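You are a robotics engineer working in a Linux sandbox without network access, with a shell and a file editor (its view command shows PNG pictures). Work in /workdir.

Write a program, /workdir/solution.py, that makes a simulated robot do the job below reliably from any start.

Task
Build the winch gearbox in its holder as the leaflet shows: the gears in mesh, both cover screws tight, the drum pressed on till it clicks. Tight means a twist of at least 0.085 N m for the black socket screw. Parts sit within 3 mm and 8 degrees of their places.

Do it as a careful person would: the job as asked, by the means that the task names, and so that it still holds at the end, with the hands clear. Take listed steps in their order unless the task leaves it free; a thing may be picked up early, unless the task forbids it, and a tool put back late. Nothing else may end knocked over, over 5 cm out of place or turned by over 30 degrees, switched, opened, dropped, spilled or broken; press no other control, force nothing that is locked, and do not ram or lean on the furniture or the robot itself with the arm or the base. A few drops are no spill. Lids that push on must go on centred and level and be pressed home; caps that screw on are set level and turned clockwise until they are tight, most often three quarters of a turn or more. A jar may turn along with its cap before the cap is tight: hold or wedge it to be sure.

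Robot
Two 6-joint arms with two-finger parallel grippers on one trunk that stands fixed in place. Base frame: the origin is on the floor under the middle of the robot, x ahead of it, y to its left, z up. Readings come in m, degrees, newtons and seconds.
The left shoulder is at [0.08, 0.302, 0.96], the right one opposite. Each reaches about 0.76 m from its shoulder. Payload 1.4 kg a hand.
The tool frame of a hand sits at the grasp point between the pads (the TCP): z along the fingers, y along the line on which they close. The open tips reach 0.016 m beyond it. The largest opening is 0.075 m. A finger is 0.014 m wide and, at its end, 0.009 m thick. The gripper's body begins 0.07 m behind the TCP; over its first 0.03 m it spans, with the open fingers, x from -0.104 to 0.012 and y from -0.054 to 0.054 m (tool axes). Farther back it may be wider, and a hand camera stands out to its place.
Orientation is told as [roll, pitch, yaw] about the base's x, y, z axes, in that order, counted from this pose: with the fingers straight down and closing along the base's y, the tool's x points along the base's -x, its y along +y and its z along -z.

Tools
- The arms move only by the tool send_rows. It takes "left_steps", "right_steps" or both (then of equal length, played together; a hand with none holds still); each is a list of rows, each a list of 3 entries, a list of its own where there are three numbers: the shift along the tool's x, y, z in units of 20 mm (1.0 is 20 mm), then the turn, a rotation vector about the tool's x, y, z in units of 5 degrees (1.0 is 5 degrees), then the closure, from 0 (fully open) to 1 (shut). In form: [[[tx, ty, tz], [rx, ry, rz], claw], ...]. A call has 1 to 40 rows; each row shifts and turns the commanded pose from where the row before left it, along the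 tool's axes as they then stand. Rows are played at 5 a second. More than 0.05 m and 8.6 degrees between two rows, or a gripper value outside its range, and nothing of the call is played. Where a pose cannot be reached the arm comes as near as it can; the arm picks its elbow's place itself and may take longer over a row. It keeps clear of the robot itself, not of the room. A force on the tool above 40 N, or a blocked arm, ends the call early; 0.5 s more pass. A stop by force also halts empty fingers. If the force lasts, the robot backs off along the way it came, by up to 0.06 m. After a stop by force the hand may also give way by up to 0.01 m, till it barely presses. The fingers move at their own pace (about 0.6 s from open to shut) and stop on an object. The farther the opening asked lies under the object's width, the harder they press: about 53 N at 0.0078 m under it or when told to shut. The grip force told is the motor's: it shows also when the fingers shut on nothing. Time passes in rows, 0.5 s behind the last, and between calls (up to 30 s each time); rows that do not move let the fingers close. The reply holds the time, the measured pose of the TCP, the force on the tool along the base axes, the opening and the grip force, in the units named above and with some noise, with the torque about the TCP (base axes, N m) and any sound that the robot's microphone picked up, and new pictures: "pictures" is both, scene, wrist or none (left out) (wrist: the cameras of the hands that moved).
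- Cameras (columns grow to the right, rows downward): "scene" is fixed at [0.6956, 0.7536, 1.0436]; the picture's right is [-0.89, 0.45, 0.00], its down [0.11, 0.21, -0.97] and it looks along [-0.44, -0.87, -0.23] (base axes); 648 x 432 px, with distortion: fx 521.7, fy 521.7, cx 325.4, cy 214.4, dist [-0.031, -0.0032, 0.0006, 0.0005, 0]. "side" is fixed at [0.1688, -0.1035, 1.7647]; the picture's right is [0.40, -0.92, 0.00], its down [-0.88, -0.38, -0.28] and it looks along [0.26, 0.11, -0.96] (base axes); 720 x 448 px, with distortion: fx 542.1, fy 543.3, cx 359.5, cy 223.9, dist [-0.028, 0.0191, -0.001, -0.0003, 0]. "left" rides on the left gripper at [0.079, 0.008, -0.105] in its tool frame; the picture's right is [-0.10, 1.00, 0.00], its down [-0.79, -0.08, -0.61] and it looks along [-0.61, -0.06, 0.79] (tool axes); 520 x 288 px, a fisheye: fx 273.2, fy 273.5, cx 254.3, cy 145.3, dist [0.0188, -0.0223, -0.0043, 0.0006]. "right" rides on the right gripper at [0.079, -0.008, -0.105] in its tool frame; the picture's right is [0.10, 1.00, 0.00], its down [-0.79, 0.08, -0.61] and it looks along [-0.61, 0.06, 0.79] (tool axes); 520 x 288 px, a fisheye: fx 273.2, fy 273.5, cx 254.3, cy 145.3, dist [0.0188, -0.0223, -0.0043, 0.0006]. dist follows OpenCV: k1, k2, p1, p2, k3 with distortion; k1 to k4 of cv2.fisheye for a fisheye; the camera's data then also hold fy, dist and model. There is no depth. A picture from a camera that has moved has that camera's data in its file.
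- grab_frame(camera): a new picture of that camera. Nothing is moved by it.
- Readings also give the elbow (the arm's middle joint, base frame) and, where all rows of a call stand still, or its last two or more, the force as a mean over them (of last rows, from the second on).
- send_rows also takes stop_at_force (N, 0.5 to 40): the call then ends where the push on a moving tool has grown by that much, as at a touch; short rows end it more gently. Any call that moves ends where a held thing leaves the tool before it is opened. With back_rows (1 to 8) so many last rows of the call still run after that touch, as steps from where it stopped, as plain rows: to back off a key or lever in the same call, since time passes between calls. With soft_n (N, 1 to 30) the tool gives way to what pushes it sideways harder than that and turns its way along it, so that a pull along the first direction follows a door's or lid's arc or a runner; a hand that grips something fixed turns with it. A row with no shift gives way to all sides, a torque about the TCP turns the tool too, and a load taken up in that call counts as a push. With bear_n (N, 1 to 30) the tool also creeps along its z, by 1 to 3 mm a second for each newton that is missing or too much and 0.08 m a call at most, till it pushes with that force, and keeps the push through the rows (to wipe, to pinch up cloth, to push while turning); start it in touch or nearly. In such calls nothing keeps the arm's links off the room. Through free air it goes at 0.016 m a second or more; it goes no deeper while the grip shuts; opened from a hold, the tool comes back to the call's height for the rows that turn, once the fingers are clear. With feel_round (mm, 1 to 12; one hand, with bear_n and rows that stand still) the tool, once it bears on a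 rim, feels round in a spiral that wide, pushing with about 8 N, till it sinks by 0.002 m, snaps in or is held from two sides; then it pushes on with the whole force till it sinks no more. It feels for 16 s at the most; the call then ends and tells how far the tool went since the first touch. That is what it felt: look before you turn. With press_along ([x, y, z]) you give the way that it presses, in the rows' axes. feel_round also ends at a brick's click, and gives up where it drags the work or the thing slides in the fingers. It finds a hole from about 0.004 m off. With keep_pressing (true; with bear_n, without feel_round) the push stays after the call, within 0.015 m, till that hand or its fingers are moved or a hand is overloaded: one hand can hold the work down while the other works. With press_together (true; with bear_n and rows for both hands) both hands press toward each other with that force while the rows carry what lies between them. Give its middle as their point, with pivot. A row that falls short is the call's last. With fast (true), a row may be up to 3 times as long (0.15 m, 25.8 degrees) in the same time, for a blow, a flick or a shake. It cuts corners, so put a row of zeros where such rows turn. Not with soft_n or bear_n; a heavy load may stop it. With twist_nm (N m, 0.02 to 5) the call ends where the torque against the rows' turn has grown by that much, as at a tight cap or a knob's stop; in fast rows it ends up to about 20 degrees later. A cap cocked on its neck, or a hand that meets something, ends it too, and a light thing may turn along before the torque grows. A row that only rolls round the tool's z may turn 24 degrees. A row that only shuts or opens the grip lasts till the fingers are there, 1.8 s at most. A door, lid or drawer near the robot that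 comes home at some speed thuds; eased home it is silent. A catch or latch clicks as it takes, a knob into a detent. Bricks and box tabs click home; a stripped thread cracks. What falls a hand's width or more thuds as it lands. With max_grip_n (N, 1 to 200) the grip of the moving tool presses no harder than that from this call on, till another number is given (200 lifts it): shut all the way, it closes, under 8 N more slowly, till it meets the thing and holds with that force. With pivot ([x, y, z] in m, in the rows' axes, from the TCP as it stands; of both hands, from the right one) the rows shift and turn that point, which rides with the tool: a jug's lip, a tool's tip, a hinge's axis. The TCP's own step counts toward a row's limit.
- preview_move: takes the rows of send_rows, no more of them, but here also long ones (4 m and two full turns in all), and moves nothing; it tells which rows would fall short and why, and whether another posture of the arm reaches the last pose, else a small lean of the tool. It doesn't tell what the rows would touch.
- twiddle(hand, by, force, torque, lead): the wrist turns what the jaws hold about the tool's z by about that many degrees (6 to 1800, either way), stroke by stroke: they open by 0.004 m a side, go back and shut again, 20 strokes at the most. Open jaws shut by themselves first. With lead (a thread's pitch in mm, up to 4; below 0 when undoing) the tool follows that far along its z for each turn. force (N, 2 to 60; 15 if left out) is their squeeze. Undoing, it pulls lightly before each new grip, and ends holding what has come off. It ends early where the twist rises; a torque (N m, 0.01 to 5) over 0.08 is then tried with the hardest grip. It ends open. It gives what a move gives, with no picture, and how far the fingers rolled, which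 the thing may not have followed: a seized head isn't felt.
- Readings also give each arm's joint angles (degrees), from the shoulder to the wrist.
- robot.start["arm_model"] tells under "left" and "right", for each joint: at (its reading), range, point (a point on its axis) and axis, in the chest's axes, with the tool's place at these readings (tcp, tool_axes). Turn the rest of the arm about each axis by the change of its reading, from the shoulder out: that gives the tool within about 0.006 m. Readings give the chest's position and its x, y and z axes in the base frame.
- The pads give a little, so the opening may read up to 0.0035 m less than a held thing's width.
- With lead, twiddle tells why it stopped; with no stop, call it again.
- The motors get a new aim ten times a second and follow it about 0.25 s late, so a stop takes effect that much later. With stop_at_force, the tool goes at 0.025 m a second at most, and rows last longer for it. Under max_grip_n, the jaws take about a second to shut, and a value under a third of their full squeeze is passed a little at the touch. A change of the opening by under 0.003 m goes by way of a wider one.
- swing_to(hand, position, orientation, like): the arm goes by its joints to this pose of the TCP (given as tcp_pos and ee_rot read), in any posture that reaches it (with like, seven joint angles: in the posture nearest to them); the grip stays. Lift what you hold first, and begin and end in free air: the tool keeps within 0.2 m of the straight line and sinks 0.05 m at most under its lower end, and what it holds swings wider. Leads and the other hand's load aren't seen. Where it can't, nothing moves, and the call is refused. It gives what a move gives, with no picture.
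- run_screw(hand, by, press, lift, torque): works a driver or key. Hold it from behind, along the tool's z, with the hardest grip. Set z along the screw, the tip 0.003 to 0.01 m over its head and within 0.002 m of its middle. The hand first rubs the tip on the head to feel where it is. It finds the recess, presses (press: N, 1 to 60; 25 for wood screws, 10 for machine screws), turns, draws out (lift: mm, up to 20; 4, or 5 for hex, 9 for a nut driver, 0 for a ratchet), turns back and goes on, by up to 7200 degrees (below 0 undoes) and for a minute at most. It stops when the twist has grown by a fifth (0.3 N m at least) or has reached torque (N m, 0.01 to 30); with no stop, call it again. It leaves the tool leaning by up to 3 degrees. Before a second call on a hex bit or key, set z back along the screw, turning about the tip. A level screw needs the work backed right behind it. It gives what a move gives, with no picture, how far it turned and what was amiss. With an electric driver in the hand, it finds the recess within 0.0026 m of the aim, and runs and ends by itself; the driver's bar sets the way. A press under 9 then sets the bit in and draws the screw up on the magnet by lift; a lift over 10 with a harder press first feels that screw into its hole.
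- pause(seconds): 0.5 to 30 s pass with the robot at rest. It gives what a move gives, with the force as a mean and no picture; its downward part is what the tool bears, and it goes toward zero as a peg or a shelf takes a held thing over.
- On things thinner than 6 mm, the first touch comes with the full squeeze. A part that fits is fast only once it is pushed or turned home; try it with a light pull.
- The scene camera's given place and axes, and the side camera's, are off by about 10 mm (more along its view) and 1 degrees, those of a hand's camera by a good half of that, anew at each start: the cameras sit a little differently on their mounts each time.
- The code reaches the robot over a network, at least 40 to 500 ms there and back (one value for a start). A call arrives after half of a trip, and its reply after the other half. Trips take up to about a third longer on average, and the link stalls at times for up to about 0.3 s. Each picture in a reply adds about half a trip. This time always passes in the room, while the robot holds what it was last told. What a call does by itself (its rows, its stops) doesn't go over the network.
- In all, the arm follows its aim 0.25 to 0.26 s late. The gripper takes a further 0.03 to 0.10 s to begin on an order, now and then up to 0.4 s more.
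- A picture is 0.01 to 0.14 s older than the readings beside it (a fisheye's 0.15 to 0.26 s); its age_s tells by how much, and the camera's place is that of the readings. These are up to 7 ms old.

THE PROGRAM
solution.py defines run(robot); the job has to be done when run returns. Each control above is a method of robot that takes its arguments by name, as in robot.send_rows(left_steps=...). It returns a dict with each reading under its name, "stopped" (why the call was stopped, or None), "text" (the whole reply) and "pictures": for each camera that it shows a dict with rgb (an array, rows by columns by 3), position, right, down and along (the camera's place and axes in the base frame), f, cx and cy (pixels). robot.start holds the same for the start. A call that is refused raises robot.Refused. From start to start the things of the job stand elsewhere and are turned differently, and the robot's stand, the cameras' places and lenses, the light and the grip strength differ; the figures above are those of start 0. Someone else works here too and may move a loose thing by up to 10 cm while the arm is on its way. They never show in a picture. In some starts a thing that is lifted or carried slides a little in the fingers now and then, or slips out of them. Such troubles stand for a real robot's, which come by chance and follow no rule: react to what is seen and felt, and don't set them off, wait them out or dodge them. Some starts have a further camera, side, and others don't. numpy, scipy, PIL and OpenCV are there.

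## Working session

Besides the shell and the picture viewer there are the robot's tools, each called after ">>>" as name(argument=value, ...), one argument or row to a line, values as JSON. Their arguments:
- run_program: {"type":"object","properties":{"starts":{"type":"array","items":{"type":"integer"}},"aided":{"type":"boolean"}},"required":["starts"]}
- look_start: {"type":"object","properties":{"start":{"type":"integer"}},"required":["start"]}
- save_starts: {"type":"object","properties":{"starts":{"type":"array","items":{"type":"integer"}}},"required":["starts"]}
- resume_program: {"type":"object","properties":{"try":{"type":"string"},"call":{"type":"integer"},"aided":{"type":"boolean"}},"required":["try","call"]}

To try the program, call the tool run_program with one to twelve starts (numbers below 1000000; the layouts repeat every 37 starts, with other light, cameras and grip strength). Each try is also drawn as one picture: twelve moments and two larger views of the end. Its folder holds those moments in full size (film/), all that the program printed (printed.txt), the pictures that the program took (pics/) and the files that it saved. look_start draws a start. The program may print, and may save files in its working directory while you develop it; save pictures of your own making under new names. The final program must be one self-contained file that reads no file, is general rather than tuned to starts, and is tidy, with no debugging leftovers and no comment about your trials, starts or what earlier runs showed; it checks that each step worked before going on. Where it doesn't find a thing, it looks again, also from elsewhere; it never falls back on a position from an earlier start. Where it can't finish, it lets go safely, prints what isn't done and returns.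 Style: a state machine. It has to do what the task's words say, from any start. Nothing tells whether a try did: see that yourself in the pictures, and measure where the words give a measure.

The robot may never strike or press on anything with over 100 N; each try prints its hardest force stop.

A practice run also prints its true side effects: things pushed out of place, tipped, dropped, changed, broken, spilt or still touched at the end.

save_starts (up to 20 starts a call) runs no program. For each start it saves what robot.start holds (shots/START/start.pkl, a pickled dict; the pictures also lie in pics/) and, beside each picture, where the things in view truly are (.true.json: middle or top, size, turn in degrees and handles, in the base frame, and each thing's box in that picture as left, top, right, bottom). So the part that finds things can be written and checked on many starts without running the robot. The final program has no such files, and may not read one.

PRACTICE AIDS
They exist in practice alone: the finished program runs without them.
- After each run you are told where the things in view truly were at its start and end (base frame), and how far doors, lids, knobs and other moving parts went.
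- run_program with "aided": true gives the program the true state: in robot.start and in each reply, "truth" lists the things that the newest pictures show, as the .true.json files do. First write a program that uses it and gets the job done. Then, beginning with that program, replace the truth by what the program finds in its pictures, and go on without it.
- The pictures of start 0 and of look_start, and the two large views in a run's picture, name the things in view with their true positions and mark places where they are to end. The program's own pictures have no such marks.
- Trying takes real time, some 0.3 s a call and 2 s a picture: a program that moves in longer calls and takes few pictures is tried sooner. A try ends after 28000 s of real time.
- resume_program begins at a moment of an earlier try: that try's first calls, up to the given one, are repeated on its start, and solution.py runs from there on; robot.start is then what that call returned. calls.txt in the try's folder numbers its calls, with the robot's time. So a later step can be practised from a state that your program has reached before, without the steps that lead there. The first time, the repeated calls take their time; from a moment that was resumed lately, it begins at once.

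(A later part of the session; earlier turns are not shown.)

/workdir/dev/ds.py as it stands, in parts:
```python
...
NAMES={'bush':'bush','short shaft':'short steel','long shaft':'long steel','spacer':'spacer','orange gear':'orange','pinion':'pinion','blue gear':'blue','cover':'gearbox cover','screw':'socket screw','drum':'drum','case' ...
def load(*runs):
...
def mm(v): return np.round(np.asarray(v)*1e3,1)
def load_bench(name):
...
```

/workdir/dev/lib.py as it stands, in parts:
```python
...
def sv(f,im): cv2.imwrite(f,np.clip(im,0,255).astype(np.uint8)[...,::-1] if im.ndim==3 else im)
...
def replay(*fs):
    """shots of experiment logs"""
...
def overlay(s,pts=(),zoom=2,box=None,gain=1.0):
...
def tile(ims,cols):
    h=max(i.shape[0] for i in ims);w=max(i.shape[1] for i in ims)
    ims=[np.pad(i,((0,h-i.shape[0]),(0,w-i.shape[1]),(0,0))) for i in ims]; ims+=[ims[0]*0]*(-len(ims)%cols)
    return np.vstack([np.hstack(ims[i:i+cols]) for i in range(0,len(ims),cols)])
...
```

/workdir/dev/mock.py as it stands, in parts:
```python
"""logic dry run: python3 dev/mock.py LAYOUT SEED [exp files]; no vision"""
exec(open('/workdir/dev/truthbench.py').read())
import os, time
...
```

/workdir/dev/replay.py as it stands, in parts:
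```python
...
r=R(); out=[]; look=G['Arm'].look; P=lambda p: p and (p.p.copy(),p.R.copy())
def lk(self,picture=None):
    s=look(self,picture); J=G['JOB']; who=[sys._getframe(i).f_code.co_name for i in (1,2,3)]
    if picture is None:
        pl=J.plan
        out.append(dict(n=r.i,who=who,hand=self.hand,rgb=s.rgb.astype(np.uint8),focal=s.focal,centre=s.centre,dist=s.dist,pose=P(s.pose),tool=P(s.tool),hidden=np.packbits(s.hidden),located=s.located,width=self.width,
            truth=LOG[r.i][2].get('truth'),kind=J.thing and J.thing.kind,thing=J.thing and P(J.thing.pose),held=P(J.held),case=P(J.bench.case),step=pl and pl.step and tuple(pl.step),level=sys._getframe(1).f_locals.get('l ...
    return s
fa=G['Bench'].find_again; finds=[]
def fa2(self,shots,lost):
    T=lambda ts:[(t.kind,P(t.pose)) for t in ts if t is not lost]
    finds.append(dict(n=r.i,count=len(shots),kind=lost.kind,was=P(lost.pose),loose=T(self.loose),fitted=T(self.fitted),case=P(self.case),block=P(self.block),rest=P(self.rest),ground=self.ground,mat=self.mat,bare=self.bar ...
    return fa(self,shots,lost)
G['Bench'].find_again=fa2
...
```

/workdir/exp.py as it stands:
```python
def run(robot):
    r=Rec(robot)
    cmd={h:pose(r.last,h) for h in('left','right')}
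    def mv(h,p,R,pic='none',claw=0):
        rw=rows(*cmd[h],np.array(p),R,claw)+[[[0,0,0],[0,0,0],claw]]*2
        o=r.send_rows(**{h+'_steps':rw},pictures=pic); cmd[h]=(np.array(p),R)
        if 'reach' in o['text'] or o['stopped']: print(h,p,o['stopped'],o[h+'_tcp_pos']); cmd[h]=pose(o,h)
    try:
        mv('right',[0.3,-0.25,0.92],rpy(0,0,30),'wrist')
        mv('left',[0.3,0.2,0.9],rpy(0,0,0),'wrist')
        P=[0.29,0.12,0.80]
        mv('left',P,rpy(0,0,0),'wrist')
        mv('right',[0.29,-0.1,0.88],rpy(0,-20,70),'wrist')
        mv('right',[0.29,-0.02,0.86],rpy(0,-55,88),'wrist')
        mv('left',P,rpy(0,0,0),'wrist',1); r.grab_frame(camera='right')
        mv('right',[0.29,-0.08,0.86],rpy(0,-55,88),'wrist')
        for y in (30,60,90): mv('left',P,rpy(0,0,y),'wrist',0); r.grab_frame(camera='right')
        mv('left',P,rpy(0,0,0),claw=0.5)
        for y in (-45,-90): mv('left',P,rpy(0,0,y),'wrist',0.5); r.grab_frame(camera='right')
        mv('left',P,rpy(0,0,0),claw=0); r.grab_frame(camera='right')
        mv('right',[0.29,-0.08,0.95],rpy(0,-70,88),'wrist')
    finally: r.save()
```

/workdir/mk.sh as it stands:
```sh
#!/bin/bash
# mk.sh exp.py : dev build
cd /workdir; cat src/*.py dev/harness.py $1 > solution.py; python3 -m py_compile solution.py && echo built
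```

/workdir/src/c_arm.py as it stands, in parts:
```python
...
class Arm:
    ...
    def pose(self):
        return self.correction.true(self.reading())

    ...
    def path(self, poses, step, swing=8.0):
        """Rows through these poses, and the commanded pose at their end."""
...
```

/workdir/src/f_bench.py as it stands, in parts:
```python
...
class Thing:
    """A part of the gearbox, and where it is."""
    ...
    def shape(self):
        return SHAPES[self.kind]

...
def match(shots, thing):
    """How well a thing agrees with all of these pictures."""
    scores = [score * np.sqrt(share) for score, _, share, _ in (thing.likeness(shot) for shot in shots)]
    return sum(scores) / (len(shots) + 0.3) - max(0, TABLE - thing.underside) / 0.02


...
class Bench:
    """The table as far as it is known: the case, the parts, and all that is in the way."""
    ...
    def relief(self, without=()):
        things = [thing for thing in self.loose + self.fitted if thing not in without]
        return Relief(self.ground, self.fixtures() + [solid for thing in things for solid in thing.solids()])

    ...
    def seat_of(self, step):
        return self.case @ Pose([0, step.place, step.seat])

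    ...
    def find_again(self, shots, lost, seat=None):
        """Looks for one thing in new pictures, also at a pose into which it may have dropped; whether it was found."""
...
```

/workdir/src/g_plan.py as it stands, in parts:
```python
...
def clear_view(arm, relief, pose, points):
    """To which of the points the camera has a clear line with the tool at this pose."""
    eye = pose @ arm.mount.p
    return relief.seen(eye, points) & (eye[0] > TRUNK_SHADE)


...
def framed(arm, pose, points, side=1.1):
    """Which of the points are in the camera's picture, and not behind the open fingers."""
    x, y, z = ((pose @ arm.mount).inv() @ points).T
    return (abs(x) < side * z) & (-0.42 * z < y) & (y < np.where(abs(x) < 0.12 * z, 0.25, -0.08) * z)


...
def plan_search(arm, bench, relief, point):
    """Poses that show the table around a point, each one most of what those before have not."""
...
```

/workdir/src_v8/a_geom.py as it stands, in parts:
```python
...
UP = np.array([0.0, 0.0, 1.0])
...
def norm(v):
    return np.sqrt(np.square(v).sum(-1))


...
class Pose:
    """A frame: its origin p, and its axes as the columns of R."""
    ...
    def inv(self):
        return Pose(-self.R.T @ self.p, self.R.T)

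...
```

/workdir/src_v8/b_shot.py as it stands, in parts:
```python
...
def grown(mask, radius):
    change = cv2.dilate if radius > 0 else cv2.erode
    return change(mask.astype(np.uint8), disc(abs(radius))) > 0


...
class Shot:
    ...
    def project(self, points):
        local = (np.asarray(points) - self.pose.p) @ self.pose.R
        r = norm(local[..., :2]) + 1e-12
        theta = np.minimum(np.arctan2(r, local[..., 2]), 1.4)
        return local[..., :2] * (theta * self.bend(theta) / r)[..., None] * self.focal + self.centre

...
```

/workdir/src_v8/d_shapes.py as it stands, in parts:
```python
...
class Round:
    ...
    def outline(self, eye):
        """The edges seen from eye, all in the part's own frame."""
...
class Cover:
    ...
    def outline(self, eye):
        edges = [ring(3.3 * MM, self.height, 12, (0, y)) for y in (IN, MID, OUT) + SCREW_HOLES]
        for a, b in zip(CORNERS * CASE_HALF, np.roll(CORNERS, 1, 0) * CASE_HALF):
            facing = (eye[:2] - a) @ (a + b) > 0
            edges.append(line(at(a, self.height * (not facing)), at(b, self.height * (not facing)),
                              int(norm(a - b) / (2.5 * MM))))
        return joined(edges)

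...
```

```bash
cd /workdir && cat > dev/t_find.py <<'E'
# t_find.py RUN[:n,n] : re-runs find_again on the recorded searches
import sys,time,os; sys.path.insert(0,'/workdir/dev')
from ds import *
import lib
ims=[]
if os.environ.get('V'):
    _es=edge_share
    def es(views,t):
        e=_es(views,t); print('    ',mm(t.middle),round(t.pose.yaw),round(t.lean),len(views),round(match(views,t),2),round(e,2)); return e
    lib.edge_share=es
for a in sys.argv[1:]:
    run,_,ns=a.partition(':'); S=load(run); D=pickle.load(open(f'/workdir/v/ds_{run}.pkl','rb')); Q=lambda p: p and Pose(*p)
    for f in D['finds']:
        if ns and str(f['n']) not in ns.split(','): continue
        B=Bench(); B.loose,B.fitted=([Thing(k,Q(p)) for k,p in f[n]] for n in ('loose','fitted'))
        B.case,B.block,B.rest=Q(f['case']),Q(f['block']),Q(f['rest']); B.ground,B.mat,B.bare=f['ground'],f['mat'],f['bare']; B.table=grown(grown(B.bare,25),-25)&(B.ground==0)
        V=[s for s in S if s.n in f['ns']] if 'ns' in f else [s for s in S if s.n<=f['n']][-f['count']:]
        th=Thing(f['kind'],Q(f['was'])); st=V[-1].step; seat=Q(f['seat']) if 'seat' in f else st and norm((B.seat_of(st).p-th.pose.p)[:2])<.02 and B.seat_of(st) or None
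        t0=time.time(); ok=B.find_again(V,th,seat)
        T=[(norm(np.array(t['centre'])-V[0].shift-th.middle),t) for v in V for t in v.truth or [] if NAMES[th.kind] in t['name']]; T=T and min(T,key=lambda t:t[0])
        print(run,f['n'],len(V),th.kind,ok,'seat'*bool(seat),mm(th.middle),round(th.pose.yaw),round(th.lean),'| true',T and (mm(np.array(T[1]['centre'])-V[0].shift),T[1]['yaw'],T[1]['tilt']),f'{time.time()-t0:.1f}s')
        for v in V:
            c=v.project(th.middle); ims.append(overlay(v,[(th.pose@th.shape.outline(th.pose.inv()@v.pose.p)[0][::2],(255,255,0))],3,(c[0]-45,c[1]-45,c[0]+45,c[1]+45)))
sv('/workdir/v/a.png',tile(ims,6))
E
python3 - <<'E'
import sys; sys.path.insert(0,'/workdir/dev'); from ed import *
sub('dev/replay.py','def fa2(self,shots,lost):','def fa2(self,shots,lost,seat=None):')
sub('dev/replay.py','finds.append(dict(n=r.i,','finds.append(dict(n=r.i,ns=[getattr(s,"n",0) for s in shots],seat=P(seat),')
sub('dev/replay.py','return fa(self,shots,lost)','return fa(self,shots,lost,seat)')
sub('dev/replay.py','        pl=J.plan\n','        pl=J.plan; s.n=r.i\n')
E
python3 dev/t_find.py 039_start65 039_start38:185,190,336,351 2>&1 | cut -c1-200
cat > /tmp/s1.py <<'E'
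import sys,time; sys.path.insert(0,'/workdir/dev')
from ds import *
B,A,S=load_bench('039_start65_35'); rel=B.relief()
for p in (B.case.p, B.block@np.array([.04,0,0]), B.block@np.array([-.04,0,0]), np.array([.22,.1,.74])):
    t0=time.time(); a=A[0]; P=list(itertools.islice(plan_search(a,B,rel,p),6)); print(mm(p),round(time.time()-t0,1))
    for q in P: print('   ',mm(q.p),round(q.yaw),round(q.tilt),mm(q@a.mount.p),framed(a,q,p+UP*.004),clear_view(a,rel,q,p[None]+UP*.004))
E
python3 /tmp/s1.py
```

```text
039_start65 76 3 bush True seat [279.9  78.3 754.8] 0 0 | true (array([279.4,  78.2, 755. ]), -36.0, 0) 2.7s
039_start65 80 2 bush True  [279.3  78.1 762.8] 0 0 | true (array([279.4,  78.2, 755. ]), -36.0, 0) 0.9s
039_start65 84 2 bush True  [478.6 398.2 746.8] 0 0 | true (array([478.4, 398.2, 747. ]), -45.0, 0) 0.6s
039_start65 199 2 bush True  [369.4  51.8 746.8] 0 0 | true (array([369.4,  52.2, 747. ]), 4.0, 0) 0.6s
039_start65 213 3 bush True  [367.7 -44.  746.8] 0 0 | true (array([367.4, -45.8, 747. ]), -2.0, 0) 0.8s
039_start65 217 2 bush True  [367.7 -45.  746.8] 0 0 | true (array([367.4, -45.8, 747. ]), -2.0, 0) 0.6s
039_start65 330 2 bush True  [369.4  50.9 746.8] 0 0 | true (array([369.4,  51.2, 747. ]), -21.0, 0) 0.6s
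039_start65 440 2 bush True  [368.1  50.5 746.8] 0 0 | true (array([368.4,  50.2, 747. ]), -20.0, 0) 0.9s
039_start65 556 2 bush True  [368.3  52.6 746.8] 0 0 | true (array([368.4,  52.2, 747. ]), -20.0, 0) 0.8s
039_start65 672 2 bush True  [369.9  52.9 746.8] 0 0 | true (array([369.4,  52.2, 747. ]), -21.0, 0) 0.6s
039_start38 185 3 orange gear True  [308.3 -33.7 749. ] 0 0 | true (array([308., -34., 749.]), 146.0, 0) 0.5s
039_start38 190 2 orange gear True  [308.4 -33.5 749. ] 0 0 | true (array([308., -34., 749.]), 146.0, 0) 0.4s
039_start38 336 2 screw True  [578.5  88.5 748. ] 0 0 | true (array([579.,  88., 748.]), -12.0, 0) 1.0s
039_start38 351 3 screw False  [578.8  87.6 748. ] 0 0 | true (array([577.,  78., 744.]), -17.0, 76) 0.2s
[280.3 100.2 740. ] 1.1
    [274.7  87.4 794.6] -50 20 [207.9 183.1 870.3] True [False]
    [255.  132.6 818.1] -42 0 [199.1 195.4 929. ] True [False]
    [255.  124.1 818.1] 18 0 [172.7 107.1 929. ] True [False]
    [308.5  83.5 789.8] -103 20 [343.2 195.  865.5] True [False]
    [305.3 125.4 791.1] -94 0 [321.  207.9 902. ] False [False]
    [255.  126.6 818.1] -2 0 [171.9 138.8 929. ] True [False]
[450.8 239.8 740. ] 1.1
    [472.1 219.1 792.9] 8 -15 [419.4 221.5 921.6] True [ True]
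    [472.5 272.6 818.1] -44 0 [419.3 337.6 929. ] True [ True]
    [478.3 201.4 818.1] 48 0 [415.2 146.  929. ] True [ True]
    [419.1 278.4 818.1] -105 0 [449.7 356.6 929. ] True [ True]
    [402.8 299.1 810.7] -65 20 [362.  408.5 886.4] True [ True]
    [407.8 241.6 810.7] -74 20 [385.  356.1 886.4] True [ True]
[370.8 241.8 740. ] 0.9
    [399.7 246.1 810.7] -95 20 [418.5 361.4 886.4] True [ True]
    [329.7 264.2 789.8] 14 20 [214.6 244.9 865.5] True [ True]
    [394.2 266.1 818.1] 15 0 [311.1 253.4 929. ] True [ True]
    [327.4 273.2 789.8] -26 20 [226.8 332.3 865.5] True [ True]
    [399.1 280.4 818.1] -105 0 [429.7 358.7 929. ] True [ True]
    [341.5 246.2 810.7] -97 20 [366.1 360.3 886.4] True [ True]
[220. 100. 740.] 0.9
    [258.4 103.3 810.7] -110 20 [308.  209.  886.4] True [ True]
    [255.  132.4 818.1] -42 0 [199.2 195.3 929. ] True [ True]
    [269.3  98.4 810.7] -130 20 [352.1 180.7 886.4] True [ True]
    [255.  124.  818.1] 18 0 [172.7 107.1 929. ] False [ True]
    [255.   81.7 789.8] -81 20 [245.3 198.  865.5] True [ True]
    [255.  143.4 789.8] -113 20 [308.6 247.2 865.5] True [ True]
```

```bash
cd /workdir && rm -rf src_v9 && cp -r src src_v9 && ./mk.sh "dev/jobdev.py ex/e25.py"
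```

```text
built
```

>>> run_program(
  starts=[6,12,14,19,20,24,26,29],
  aided=true,
)

```text
start 6: the program ran to its end; ended at 1083 s after 361 calls; force stops 0; side effects: none; picture: runs/041_start6/film.png
truly, at the start (base frame, m): bronze bush middle [0.256, -0.219, 0.747], turned -81.0 degrees; short steel shaft middle [0.542, 0.101, 0.769], turned -101.0 degrees; bronze bush middle [0.504, -0.148, 0.747], turned 89.0 degrees; short steel shaft middle [0.536, 0.068, 0.769], turned -101.0 degrees; bronze bush middle [0.338, 0.2, 0.747], turned -86.0 degrees; long steel shaft middle [0.529, 0.034, 0.777], turned -101.0 degrees; black spacer middle [0.296, 0.038, 0.744], turned -161.0 degrees; orange double gear middle [0.427, -0.09, 0.749], turned 115.0 degrees; white pinion middle [0.271, 0.079, 0.749], turned -44.0 degrees; blue output gear middle [0.346, -0.299, 0.744], turned 49.0 degrees; clear gearbox cover middle [0.509, -0.248, 0.753], turned -119.0 degrees; black socket screw middle [0.4, -0.186, 0.748], turned -19.0 degrees; black socket screw middle [0.513, 0.171, 0.748], turned 98.0 degrees; red winch drum middle [0.327, 0.083, 0.751], turned 43.0 degrees; purple gearbox case middle [0.33, -0.1, 0.763], turned -90.0 degrees; teal mailer right inner wall middle [0.338, 0.434, 0.741], turned to -0.0 degrees (shut 90.0, open 0.0)
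truly, at the end (base frame, m): bronze bush middle [0.33, -0.121, 0.755], turned -45.0 degrees; short steel shaft middle [0.331, -0.061, 0.769], turned -65.0 degrees; bronze bush middle [0.331, -0.091, 0.755], turned -163.0 degrees; short steel shaft middle [0.331, -0.091, 0.769], turned -122.0 degrees; bronze bush middle [0.331, -0.061, 0.755], turned -146.0 degrees; long steel shaft middle [0.33, -0.121, 0.777], turned -101.0 degrees; black spacer middle [0.333, -0.141, 0.76], turned -103.0 degrees; orange double gear middle [0.427, -0.09, 0.749], turned 115.0 degrees; white pinion middle [0.271, 0.079, 0.749], turned -44.0 degrees; blue output gear middle [0.346, -0.299, 0.744], turned 49.0 degrees; clear gearbox cover middle [0.509, -0.248, 0.753], turned -119.0 degrees; black socket screw middle [0.4, -0.186, 0.748], turned -19.0 degrees; black socket screw middle [0.513, 0.171, 0.748], turned 98.0 degrees; red winch drum middle [0.327, 0.083, 0.751], turned 43.0 degrees; teal mailer right front ear middle [0.262, 0.499, 0.741], turned to -0.0 degrees (shut 90.0, open 0.0); teal mailer right inner wall middle [0.338, 0.434, 0.741], turned to -0.0 degrees (shut 90.0, open 0.0)
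truly, parts that move: teal mailer right inner wall turns from 90 (shut) to 0 (open) degrees: -0 at the start, -0 to -0 on the way, -0 at the end; teal mailer right wall top turns from 90 (shut) to 0 (open) degrees: -0 at the start, -0 to -0 on the way, -0 at the end; teal mailer right front ear turns from 90 (shut) to 0 (open) degrees: -0 at the start, -0 to -0 on the way, -0 at the end
thread: dropped on purpose
carry: dropped on purpose
feel: the spacer is not at its place
examine: the spacer is not where it was
choose: the spacer was not found
choose: no way was found to take the spacer
choose: no way was found to take the spacer
choose: no way was found to take the spacer
choose: no way was found to take the spacer
not done: fit the spacer
not done: fit the orange gear
not done: fit the pinion
not done: fit the blue gear
not done: fit the cover
not done: fit the screw
not done: fit the screw
not done: start the screw
not done: tighten the screw
not done: tighten the screw
not done: fit the drum

start 12: the program ran to its end; ended at 1256 s after 481 calls; force stops 0; side effects: none; picture: runs/041_start12/film.png
truly, at the start (base frame, m): bronze bush middle [0.334, 0.188, 0.747], turned -60.0 degrees; short steel shaft middle [0.536, 0.155, 0.769], turned -92.0 degrees; bronze bush middle [0.385, 0.139, 0.747], turned -92.0 degrees; short steel shaft middle [0.535, 0.121, 0.769], turned -92.0 degrees; bronze bush middle [0.408, 0.178, 0.747], turned 161.0 degrees; long steel shaft middle [0.534, 0.087, 0.777], turned -92.0 degrees; black spacer middle [0.5, 0.23, 0.744], turned -101.0 degrees; orange double gear middle [0.337, -0.195, 0.749], turned -38.0 degrees; white pinion middle [0.311, -0.075, 0.749], turned -143.0 degrees; blue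 output gear middle [0.543, -0.236, 0.744], turned -89.0 degrees; clear gearbox cover middle [0.553, -0.116, 0.753], turned -87.0 degrees; black socket screw middle [0.579, 0.153, 0.748], turned -144.0 degrees; black socket screw middle [0.621, -0.147, 0.748], turned -107.0 degrees; red winch drum middle [0.448, -0.131, 0.751], turned -89.0 degrees; teal mailer right front ear middle [0.311, 0.6, 0.741], turned to -0.0 degrees (shut 90.0, open 0.0); teal mailer right inner wall middle [0.388, 0.534, 0.741], turned to -0.0 degrees (shut 90.0, open 0.0)
truly, at the end (base frame, m): bronze bush middle [0.381, 0.038, 0.755], turned -124.0 degrees; short steel shaft middle [0.381, 0.038, 0.769], turned -103.0 degrees; bronze bush middle [0.381, 0.008, 0.755], turned -129.0 degrees; short steel shaft middle [0.381, 0.009, 0.769], turned 172.0 degrees; bronze bush middle [0.381, -0.022, 0.755], turned 178.0 degrees; long steel shaft middle [0.381, -0.021, 0.777], turned -119.0 degrees; black spacer middle [0.381, -0.022, 0.766], turned -62.0 degrees; orange double gear middle [0.38, 0.009, 0.771], turned 22.0 degrees; white pinion middle [0.38, 0.039, 0.771], turned 114.0 degrees; blue output gear middle [0.382, -0.021, 0.775], turned -29.0 degrees; clear gearbox cover middle [0.553, -0.116, 0.753], turned -87.0 degrees; black socket screw middle [0.579, 0.153, 0.748], turned -144.0 degrees; black socket screw middle [0.621, -0.147, 0.748], turned -107.0 degrees; red winch drum middle [0.448, -0.131, 0.751], turned -89.0 degrees; teal mailer right inner wall middle [0.388, 0.534, 0.741], turned to -0.0 degrees (shut 90.0, open 0.0); teal mailer right front ear middle [0.311, 0.6, 0.741], turned to -0.0 degrees (shut 90.0, open 0.0)
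truly, parts that move: teal mailer right front ear turns from 90 (shut) to 0 (open) degrees: -0 at the start, -0 to -0 on the way, -0 at the end; teal mailer right inner wall turns from 90 (shut) to 0 (open) degrees: -0 at the start, -0 to -0 on the way, -0 at the end
thread: dropped on purpose
approach: the bush is not where it was
thread: dropped on purpose
choose: no way was found to take the cover
choose: no way was found to take the cover
choose: no way was found to take the cover
choose: no way was found to take the cover
choose: no way was found to take the cover
choose: no way was found to take the cover
choose: no way was found to take the cover
choose: no way was found to take the cover
not done: fit the cover
not done: fit the screw
not done: fit the screw
not done: start the screw
not done: tighten the screw
not done: tighten the screw
not done: fit the drum

start 14: the program ran to its end; ended at 1279 s after 525 calls; force stops 0; side effects: none; picture: runs/041_start14/film.png
truly, at the start (base frame, m): bronze bush middle [0.612, 0.238, 0.747], turned 119.0 degrees; short steel shaft middle [0.509, 0.221, 0.769], turned -82.0 degrees; bronze bush middle [0.454, 0.316, 0.747], turned -27.0 degrees; short steel shaft middle [0.514, 0.187, 0.769], turned -82.0 degrees; bronze bush middle [0.322, 0.3, 0.747], turned -180.0 degrees; long steel shaft middle [0.519, 0.154, 0.777], turned -82.0 degrees; black spacer middle [0.308, 0.05, 0.744], turned -56.0 degrees; orange double gear middle [0.398, 0.218, 0.749], turned -105.0 degrees; white pinion middle [0.31, 0.261, 0.749], turned -147.0 degrees; blue output gear middle [0.362, -0.098, 0.744], turned -107.0 degrees; clear gearbox cover middle [0.506, -0.058, 0.753], turned -85.0 degrees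; black socket screw middle [0.447, 0.026, 0.748], turned -127.0 degrees; black socket screw middle [0.56, 0.297, 0.748], turned -155.0 degrees; red winch drum middle [0.457, -0.157, 0.751], turned -1.0 degrees; purple gearbox case middle [0.38, 0.05, 0.763], turned -90.0 degrees; red-handled hex key middle [0.533, 0.053, 0.789], turned -82.0 degrees
truly, at the end (base frame, m): bronze bush middle [0.38, 0.059, 0.755], turned 45.0 degrees; short steel shaft middle [0.381, 0.089, 0.769], turned -169.0 degrees; bronze bush middle [0.381, 0.089, 0.755], turned -112.0 degrees; short steel shaft middle [0.38, 0.059, 0.77], turned -178.0 degrees; bronze bush middle [0.38, 0.029, 0.755], turned 157.0 degrees; long steel shaft middle [0.38, 0.029, 0.777], turned -101.0 degrees; orange double gear middle [0.38, 0.059, 0.771], turned -176.0 degrees; white pinion middle [0.293, 0.095, 0.748], turned 149.0 degrees; blue output gear middle [0.38, 0.029, 0.775], turned -74.0 degrees; clear gearbox cover middle [0.381, 0.051, 0.785], turned -90.0 degrees; black socket screw middle [0.38, -0.008, 0.786], turned 18.0 degrees; black socket screw middle [0.38, 0.108, 0.786], turned -18.0 degrees; red winch drum middle [0.38, 0.029, 0.803], turned 22.0 degrees; address label middle [0.496, 0.44, 0.815], turned -90.0 degrees; teal mailer right inner wall middle [0.388, 0.584, 0.741], turned to -0.0 degrees (shut 90.0, open 0.0); teal mailer right front ear middle [0.311, 0.65, 0.741], turned to -0.0 degrees (shut 90.0, open 0.0)
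truly, parts that move: teal mailer right inner wall turns from 90 (shut) to 0 (open) degrees: -0 at the start, -0 to -0 on the way, -0 at the end; teal mailer right front ear turns from 90 (shut) to 0 (open) degrees: -0 at the start, -0 to -0 on the way, -0 at the end
approach: the bush is not where it was
carry: dropped on purpose
thread: dropped on purpose
take_again: the fingers stand 5 mm apart on the pinion
take_again: the fingers stand 4 mm apart on the pinion
take_again: the fingers stand 6 mm apart on the pinion

start 19: the program ran to its end; ended at 1272 s after 472 calls; force stops 0; side effects: none; picture: runs/041_start19/film.png
truly, at the start (base frame, m): bronze bush middle [0.539, -0.004, 0.747], turned 171.0 degrees; short steel shaft middle [0.528, 0.22, 0.769], turned -105.0 degrees; bronze bush middle [0.495, -0.07, 0.747], turned 93.0 degrees; short steel shaft middle [0.519, 0.187, 0.769], turned -105.0 degrees; bronze bush middle [0.287, 0.145, 0.747], turned -1.0 degrees; long steel shaft middle [0.51, 0.154, 0.777], turned -105.0 degrees; black spacer middle [0.61, 0.195, 0.744], turned -173.0 degrees; orange double gear middle [0.297, 0.069, 0.749], turned 10.0 degrees; white pinion middle [0.403, -0.152, 0.749], turned 53.0 degrees; blue output gear middle [0.327, -0.118, 0.744], turned -164.0 degrees; clear gearbox cover middle [0.574, -0.11, 0.753], turned -107.0 degrees; black socket screw middle [0.356, 0.144, 0.748], turned 20.0 degrees; black socket screw middle [0.471, -0.111, 0.748], turned 64.0 degrees; red winch drum middle [0.366, -0.247, 0.751], turned 166.0 degrees; purple gearbox case middle [0.38, 0.0, 0.763], turned -90.0 degrees; red-handled hex key middle [0.483, 0.056, 0.789], turned -105.0 degrees
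truly, at the end (base frame, m): bronze bush middle [0.38, 0.008, 0.755], turned 67.0 degrees; short steel shaft middle [0.38, 0.038, 0.77], turned 179.0 degrees; bronze bush middle [0.38, -0.022, 0.755], turned -135.0 degrees; short steel shaft middle [0.38, 0.008, 0.769], turned 166.0 degrees; bronze bush middle [0.38, 0.038, 0.755], turned -51.0 degrees; long steel shaft middle [0.379, -0.022, 0.777], turned -146.0 degrees; black spacer middle [0.379, -0.022, 0.766], turned -135.0 degrees; orange double gear middle [0.38, 0.009, 0.771], turned -27.0 degrees; white pinion middle [0.38, 0.038, 0.771], turned 120.0 degrees; blue output gear middle [0.379, -0.022, 0.775], turned -126.0 degrees; clear gearbox cover middle [0.379, 0.0, 0.785], turned -90.0 degrees; black socket screw middle [0.38, 0.058, 0.786], turned 170.0 degrees; black socket screw middle [0.38, -0.058, 0.786], turned -123.0 degrees; red winch drum middle [0.38, -0.022, 0.803], turned -171.0 degrees; teal mailer right inner wall middle [0.388, 0.534, 0.741], turned to -0.0 degrees (shut 90.0, open 0.0); teal mailer right front ear middle [0.311, 0.6, 0.741], turned to -0.0 degrees (shut 90.0, open 0.0)
truly, parts that move: teal mailer right front ear turns from 90 (shut) to 0 (open) degrees: -0 at the start, -0 to -0 on the way, -0 at the end; teal mailer right inner wall turns from 90 (shut) to 0 (open) degrees: -0 at the start, -0 to -0 on the way, -0 at the end
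carry: dropped on purpose

start 20: the program ran to its end; ended at 978 s after 358 calls; force stops 0; side effects: none; picture: runs/041_start20/film.png
truly, at the start (base frame, m): bronze bush middle [0.554, 0.132, 0.747], turned 151.0 degrees; short steel shaft middle [0.494, 0.253, 0.769], turned -92.0 degrees; bronze bush middle [0.255, -0.067, 0.747], turned 143.0 degrees; short steel shaft middle [0.493, 0.219, 0.769], turned -92.0 degrees; bronze bush middle [0.391, 0.185, 0.747], turned 10.0 degrees; long steel shaft middle [0.491, 0.185, 0.777], turned -92.0 degrees; black spacer middle [0.564, 0.018, 0.744], turned -152.0 degrees; orange double gear middle [0.251, 0.043, 0.749], turned 52.0 degrees; white pinion middle [0.359, -0.159, 0.749], turned -135.0 degrees; blue output gear middle [0.262, -0.12, 0.744], turned -4.0 degrees; clear gearbox cover middle [0.497, -0.041, 0.753], turned -104.0 degrees; black socket screw middle [0.227, 0.124, 0.748], turned 75.0 degrees; black socket screw middle [0.383, 0.034, 0.748], turned -170.0 degrees; red winch drum middle [0.391, -0.08, 0.751], turned 33.0 degrees; address label middle [0.446, 0.44, 0.815], turned -90.0 degrees; teal mailer right inner wall middle [0.338, 0.584, 0.741], turned to -0.0 degrees (shut 90.0, open 0.0)
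truly, at the end (base frame, m): bronze bush middle [0.33, 0.057, 0.755], turned 7.0 degrees; short steel shaft middle [0.33, 0.088, 0.769], turned -177.0 degrees; bronze bush middle [0.33, 0.028, 0.755], turned 141.0 degrees; short steel shaft middle [0.439, 0.17, 0.761], turned -121.0 degrees; bronze bush middle [0.33, 0.088, 0.755], turned -111.0 degrees; long steel shaft middle [0.491, 0.185, 0.777], turned -92.0 degrees; black spacer middle [0.564, 0.018, 0.744], turned -152.0 degrees; orange double gear middle [0.251, 0.043, 0.749], turned 52.0 degrees; white pinion middle [0.359, -0.159, 0.749], turned -135.0 degrees; blue output gear middle [0.262, -0.12, 0.744], turned -4.0 degrees; clear gearbox cover middle [0.497, -0.041, 0.753], turned -104.0 degrees; black socket screw middle [0.227, 0.124, 0.748], turned 75.0 degrees; black socket screw middle [0.383, 0.034, 0.748], turned -170.0 degrees; red winch drum middle [0.391, -0.08, 0.751], turned 33.0 degrees; address label middle [0.446, 0.44, 0.815], turned -90.0 degrees; teal mailer right inner wall middle [0.338, 0.584, 0.741], turned to -0.0 degrees (shut 90.0, open 0.0)
truly, parts that move: teal mailer right inner wall turns from 90 (shut) to 0 (open) degrees: -0 at the start, -0 to -0 on the way, -0 at the end
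carry: dropped on purpose
choose: the short shaft was not found
choose: the short shaft was not found
choose: the short shaft was not found
choose: the short shaft was not found
choose: the short shaft was not found
choose: the short shaft was not found
choose: the short shaft was not found
not done: fit the short shaft
not done: fit the long shaft
not done: fit the spacer
not done: fit the orange gear
not done: fit the pinion
not done: fit the blue gear
not done: fit the cover
not done: fit the screw
not done: fit the screw
not done: start the screw
not done: tighten the screw
not done: tighten the screw
not done: fit the drum

start 24: the program ran to its end; ended at 1728 s after 553 calls; force stops 0; side effects: none; picture: runs/041_start24/film.png
truly, at the start (base frame, m): bronze bush middle [0.354, 0.196, 0.747], turned -99.0 degrees; short steel shaft middle [0.468, 0.25, 0.769], turned -89.0 degrees; bronze bush middle [0.404, 0.34, 0.747], turned 54.0 degrees; short steel shaft middle [0.468, 0.216, 0.769], turned -89.0 degrees; bronze bush middle [0.265, 0.271, 0.747], turned -158.0 degrees; long steel shaft middle [0.469, 0.182, 0.777], turned -89.0 degrees; black spacer middle [0.569, 0.275, 0.744], turned -60.0 degrees; orange double gear middle [0.236, 0.167, 0.749], turned -49.0 degrees; white pinion middle [0.302, -0.111, 0.749], turned -67.0 degrees; blue output gear middle [0.341, -0.193, 0.744], turned -33.0 degrees; clear gearbox cover middle [0.466, -0.058, 0.753], turned -116.0 degrees; black socket screw middle [0.574, 0.024, 0.748], turned -171.0 degrees; black socket screw middle [0.576, 0.176, 0.748], turned 13.0 degrees; red winch drum middle [0.253, -0.138, 0.751], turned 48.0 degrees; purple gearbox case middle [0.33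, 0.05, 0.763], turned -90.0 degrees; red-handled hex key middle [0.47, 0.08, 0.789], turned -89.0 degrees
truly, at the end (base frame, m): bronze bush middle [0.331, 0.089, 0.755], turned -152.0 degrees; short steel shaft middle [0.331, 0.089, 0.769], turned -161.0 degrees; bronze bush middle [0.33, 0.059, 0.755], turned 44.0 degrees; short steel shaft middle [0.33, 0.059, 0.77], turned -178.0 degrees; bronze bush middle [0.331, 0.029, 0.755], turned -110.0 degrees; long steel shaft middle [0.331, 0.029, 0.777], turned -125.0 degrees; black spacer middle [0.332, 0.029, 0.766], turned -145.0 degrees; orange double gear middle [0.331, 0.059, 0.771], turned -74.0 degrees; white pinion middle [0.312, 0.093, 0.765], turned 95.0 degrees; blue output gear middle [0.341, -0.193, 0.744], turned -33.0 degrees; clear gearbox cover middle [0.466, -0.058, 0.753], turned -116.0 degrees; black socket screw middle [0.574, 0.024, 0.748], turned -171.0 degrees; black socket screw middle [0.576, 0.176, 0.748], turned 13.0 degrees; red winch drum middle [0.253, -0.138, 0.751], turned 48.0 degrees; address label middle [0.446, 0.44, 0.815], turned -90.0 degrees; teal mailer right inner wall middle [0.338, 0.584, 0.741], turned to -0.0 degrees (shut 90.0, open 0.0)
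truly, parts that move: teal mailer right inner wall turns from 90 (shut) to 0 (open) degrees: -0 at the start, -0 to -0 on the way, -0 at the end
carry: dropped on purpose
thread: dropped on purpose
carry: dropped on purpose
thread: dropped on purpose
grip: the fingers stand 0 mm apart on the pinion
grip: the fingers stand 0 mm apart on the pinion
grip: the fingers stand 0 mm apart on the pinion
approach: the pinion is not where it was
grip: the fingers stand 0 mm apart on the pinion
grip: the fingers stand 0 mm apart on the pinion
grip: the fingers stand 0 mm apart on the pinion
not done: fit the pinion
not done: fit the blue gear
not done: fit the cover
not done: fit the screw
not done: fit the screw
not done: start the screw
not done: tighten the screw
not done: tighten the screw
not done: fit the drum

start 26: the program ran to its end; ended at 505 s after 230 calls; force stops 0; side effects: none; picture: runs/041_start26/film.png
truly, at the start (base frame, m): bronze bush middle [0.605, 0.262, 0.747], turned 93.0 degrees; short steel shaft middle [0.54, 0.189, 0.769], turned -90.0 degrees; bronze bush middle [0.299, 0.255, 0.747], turned -33.0 degrees; short steel shaft middle [0.54, 0.155, 0.769], turned -90.0 degrees; bronze bush middle [0.296, 0.05, 0.747], turned 69.0 degrees; long steel shaft middle [0.54, 0.121, 0.777], turned -90.0 degrees; black spacer middle [0.403, 0.202, 0.744], turned 40.0 degrees; orange double gear middle [0.337, 0.12, 0.749], turned -158.0 degrees; white pinion middle [0.662, 0.226, 0.749], turned 75.0 degrees; blue output gear middle [0.284, -0.056, 0.744], turned -176.0 degrees; clear gearbox cover middle [0.409, -0.184, 0.753], turned -118.0 degrees; black socket screw middle [0.306, -0.151, 0.748], turned 113.0 degrees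; black socket screw middle [0.518, -0.213, 0.748], turned 128.0 degrees; red winch drum middle [0.517, -0.042, 0.751], turned 10.0 degrees; purple gearbox case middle [0.38, 0.0, 0.763], turned -90.0 degrees; address label middle [0.496, 0.39, 0.815], turned -90.0 degrees
truly, at the end (base frame, m): bronze bush middle [0.379, 0.008, 0.755], turned -15.0 degrees; short steel shaft middle [0.379, 0.038, 0.769], turned -90.0 degrees; bronze bush middle [0.379, 0.037, 0.755], turned -111.0 degrees; short steel shaft middle [0.38, 0.008, 0.769], turned -115.0 degrees; bronze bush middle [0.368, -0.017, 0.764], turned -151.0 degrees; long steel shaft middle [0.363, -0.007, 0.764], turned -153.0 degrees; black spacer middle [0.301, 0.052, 0.745], turned -120.0 degrees; orange double gear middle [0.337, 0.12, 0.749], turned -158.0 degrees; white pinion middle [0.662, 0.226, 0.749], turned 75.0 degrees; blue output gear middle [0.284, -0.056, 0.744], turned -176.0 degrees; clear gearbox cover middle [0.409, -0.184, 0.753], turned -118.0 degrees; black socket screw middle [0.306, -0.151, 0.748], turned 113.0 degrees; red winch drum middle [0.517, -0.042, 0.751], turned 10.0 degrees; purple gearbox case middle [0.38, 0.0, 0.763], turned -90.0 degrees; cover rest middle [0.411, -0.181, 0.745], turned -118.0 degrees; red-handled hex key middle [0.54, 0.02, 0.789], turned -90.0 degrees
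truly, parts that move: teal mailer right inner wall turns from 90 (shut) to 0 (open) degrees: -0 at the start, -0 to -0 on the way, -0 at the end; teal mailer right front ear turns from 90 (shut) to 0 (open) degrees: -0 at the start, -0 to -0 on the way, -0 at the end
thread: dropped on purpose
take_again: the fingers stand 0 mm apart on the spacer
take_again: the fingers stand 0 mm apart on the spacer
Traceback (most recent call last):
  File "solution.py", line 2658, in run
    dev_main(REC)
    ~~~~~~~~^^^^^
  File "solution.py", line 2725, in dev_main
    JOB.run()
    ~~~~~~~^^
  File "solution.py", line 1986, in run
    state = state()
  File "solution.py", line 2770, in _d
    L('## BROKEN', t['name'], mm(d), t['tilt']); raise ValueError('broken')
                                                 ^^^^^^^^^^^^^^^^^^^^^^^^^^
ValueError: broken

start 29: the program ran to its end; ended at 1317 s after 503 calls; force stops 0; side effects: none; picture: runs/041_start29/film.png
truly, at the start (base frame, m): bronze bush middle [0.477, 0.018, 0.747], turned 180.0 degrees; short steel shaft middle [0.556, 0.154, 0.769], turned -90.0 degrees; bronze bush middle [0.249, -0.124, 0.747], turned -145.0 degrees; short steel shaft middle [0.555, 0.12, 0.769], turned -90.0 degrees; bronze bush middle [0.435, 0.283, 0.747], turned -115.0 degrees; long steel shaft middle [0.555, 0.086, 0.777], turned -90.0 degrees; black spacer middle [0.253, 0.269, 0.744], turned -53.0 degrees; orange double gear middle [0.331, 0.147, 0.749], turned -96.0 degrees; white pinion middle [0.499, 0.167, 0.749], turned -164.0 degrees; blue output gear middle [0.239, 0.005, 0.744], turned -77.0 degrees; clear gearbox cover middle [0.425, -0.155, 0.753], turned -90.0 degrees; black socket screw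 middle [0.255, 0.111, 0.748], turned 110.0 degrees; black socket screw middle [0.264, -0.09, 0.748], turned -109.0 degrees; red winch drum middle [0.416, 0.032, 0.751], turned -58.0 degrees; purple gearbox case middle [0.33, 0.0, 0.763], turned -90.0 degrees; cover rest middle [0.425, -0.152, 0.745], turned -90.0 degrees
truly, at the end (base frame, m): short steel shaft middle [0.331, 0.039, 0.77], turned -169.0 degrees; bronze bush middle [0.33, -0.021, 0.755], turned -148.0 degrees; short steel shaft middle [0.331, 0.009, 0.769], turned -123.0 degrees; bronze bush middle [0.33, 0.039, 0.755], turned -138.0 degrees; long steel shaft middle [0.33, -0.021, 0.777], turned -114.0 degrees; black spacer middle [0.331, -0.021, 0.766], turned 44.0 degrees; orange double gear middle [0.331, 0.009, 0.771], turned -157.0 degrees; white pinion middle [0.331, 0.039, 0.771], turned 114.0 degrees; blue output gear middle [0.331, -0.021, 0.775], turned -140.0 degrees; clear gearbox cover middle [0.331, 0.001, 0.785], turned -90.0 degrees; black socket screw middle [0.33, 0.058, 0.786], turned -39.0 degrees; black socket screw middle [0.33, -0.058, 0.786], turned -17.0 degrees; red winch drum middle [0.331, -0.021, 0.803], turned -141.0 degrees; address label middle [0.446, 0.39, 0.815], turned -90.0 degrees; teal mailer right inner wall middle [0.338, 0.534, 0.741], turned to -0.0 degrees (shut 90.0, open 0.0); teal mailer right outer wall middle [0.338, 0.592, 0.741], turned to -0.0 degrees (shut 90.0, open 0.0)
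truly, parts that move: teal mailer right inner wall turns from 90 (shut) to 0 (open) degrees: -0 at the start, -0 to -0 on the way, -0 at the end; teal mailer right wall top turns from 90 (shut) to 0 (open) degrees: -0 at the start, -0 to -0 on the way, -0 at the end; teal mailer right outer wall turns from 90 (shut) to 0 (open) degrees: -0 at the start, -0 to -0 on the way, -0 at the end
approach: the bush is not where it was
thread: dropped on purpose
grip: the fingers stand 0 mm apart on the blue gear
grip: the fingers stand 0 mm apart on the blue gear
thread: dropped on purpose
```

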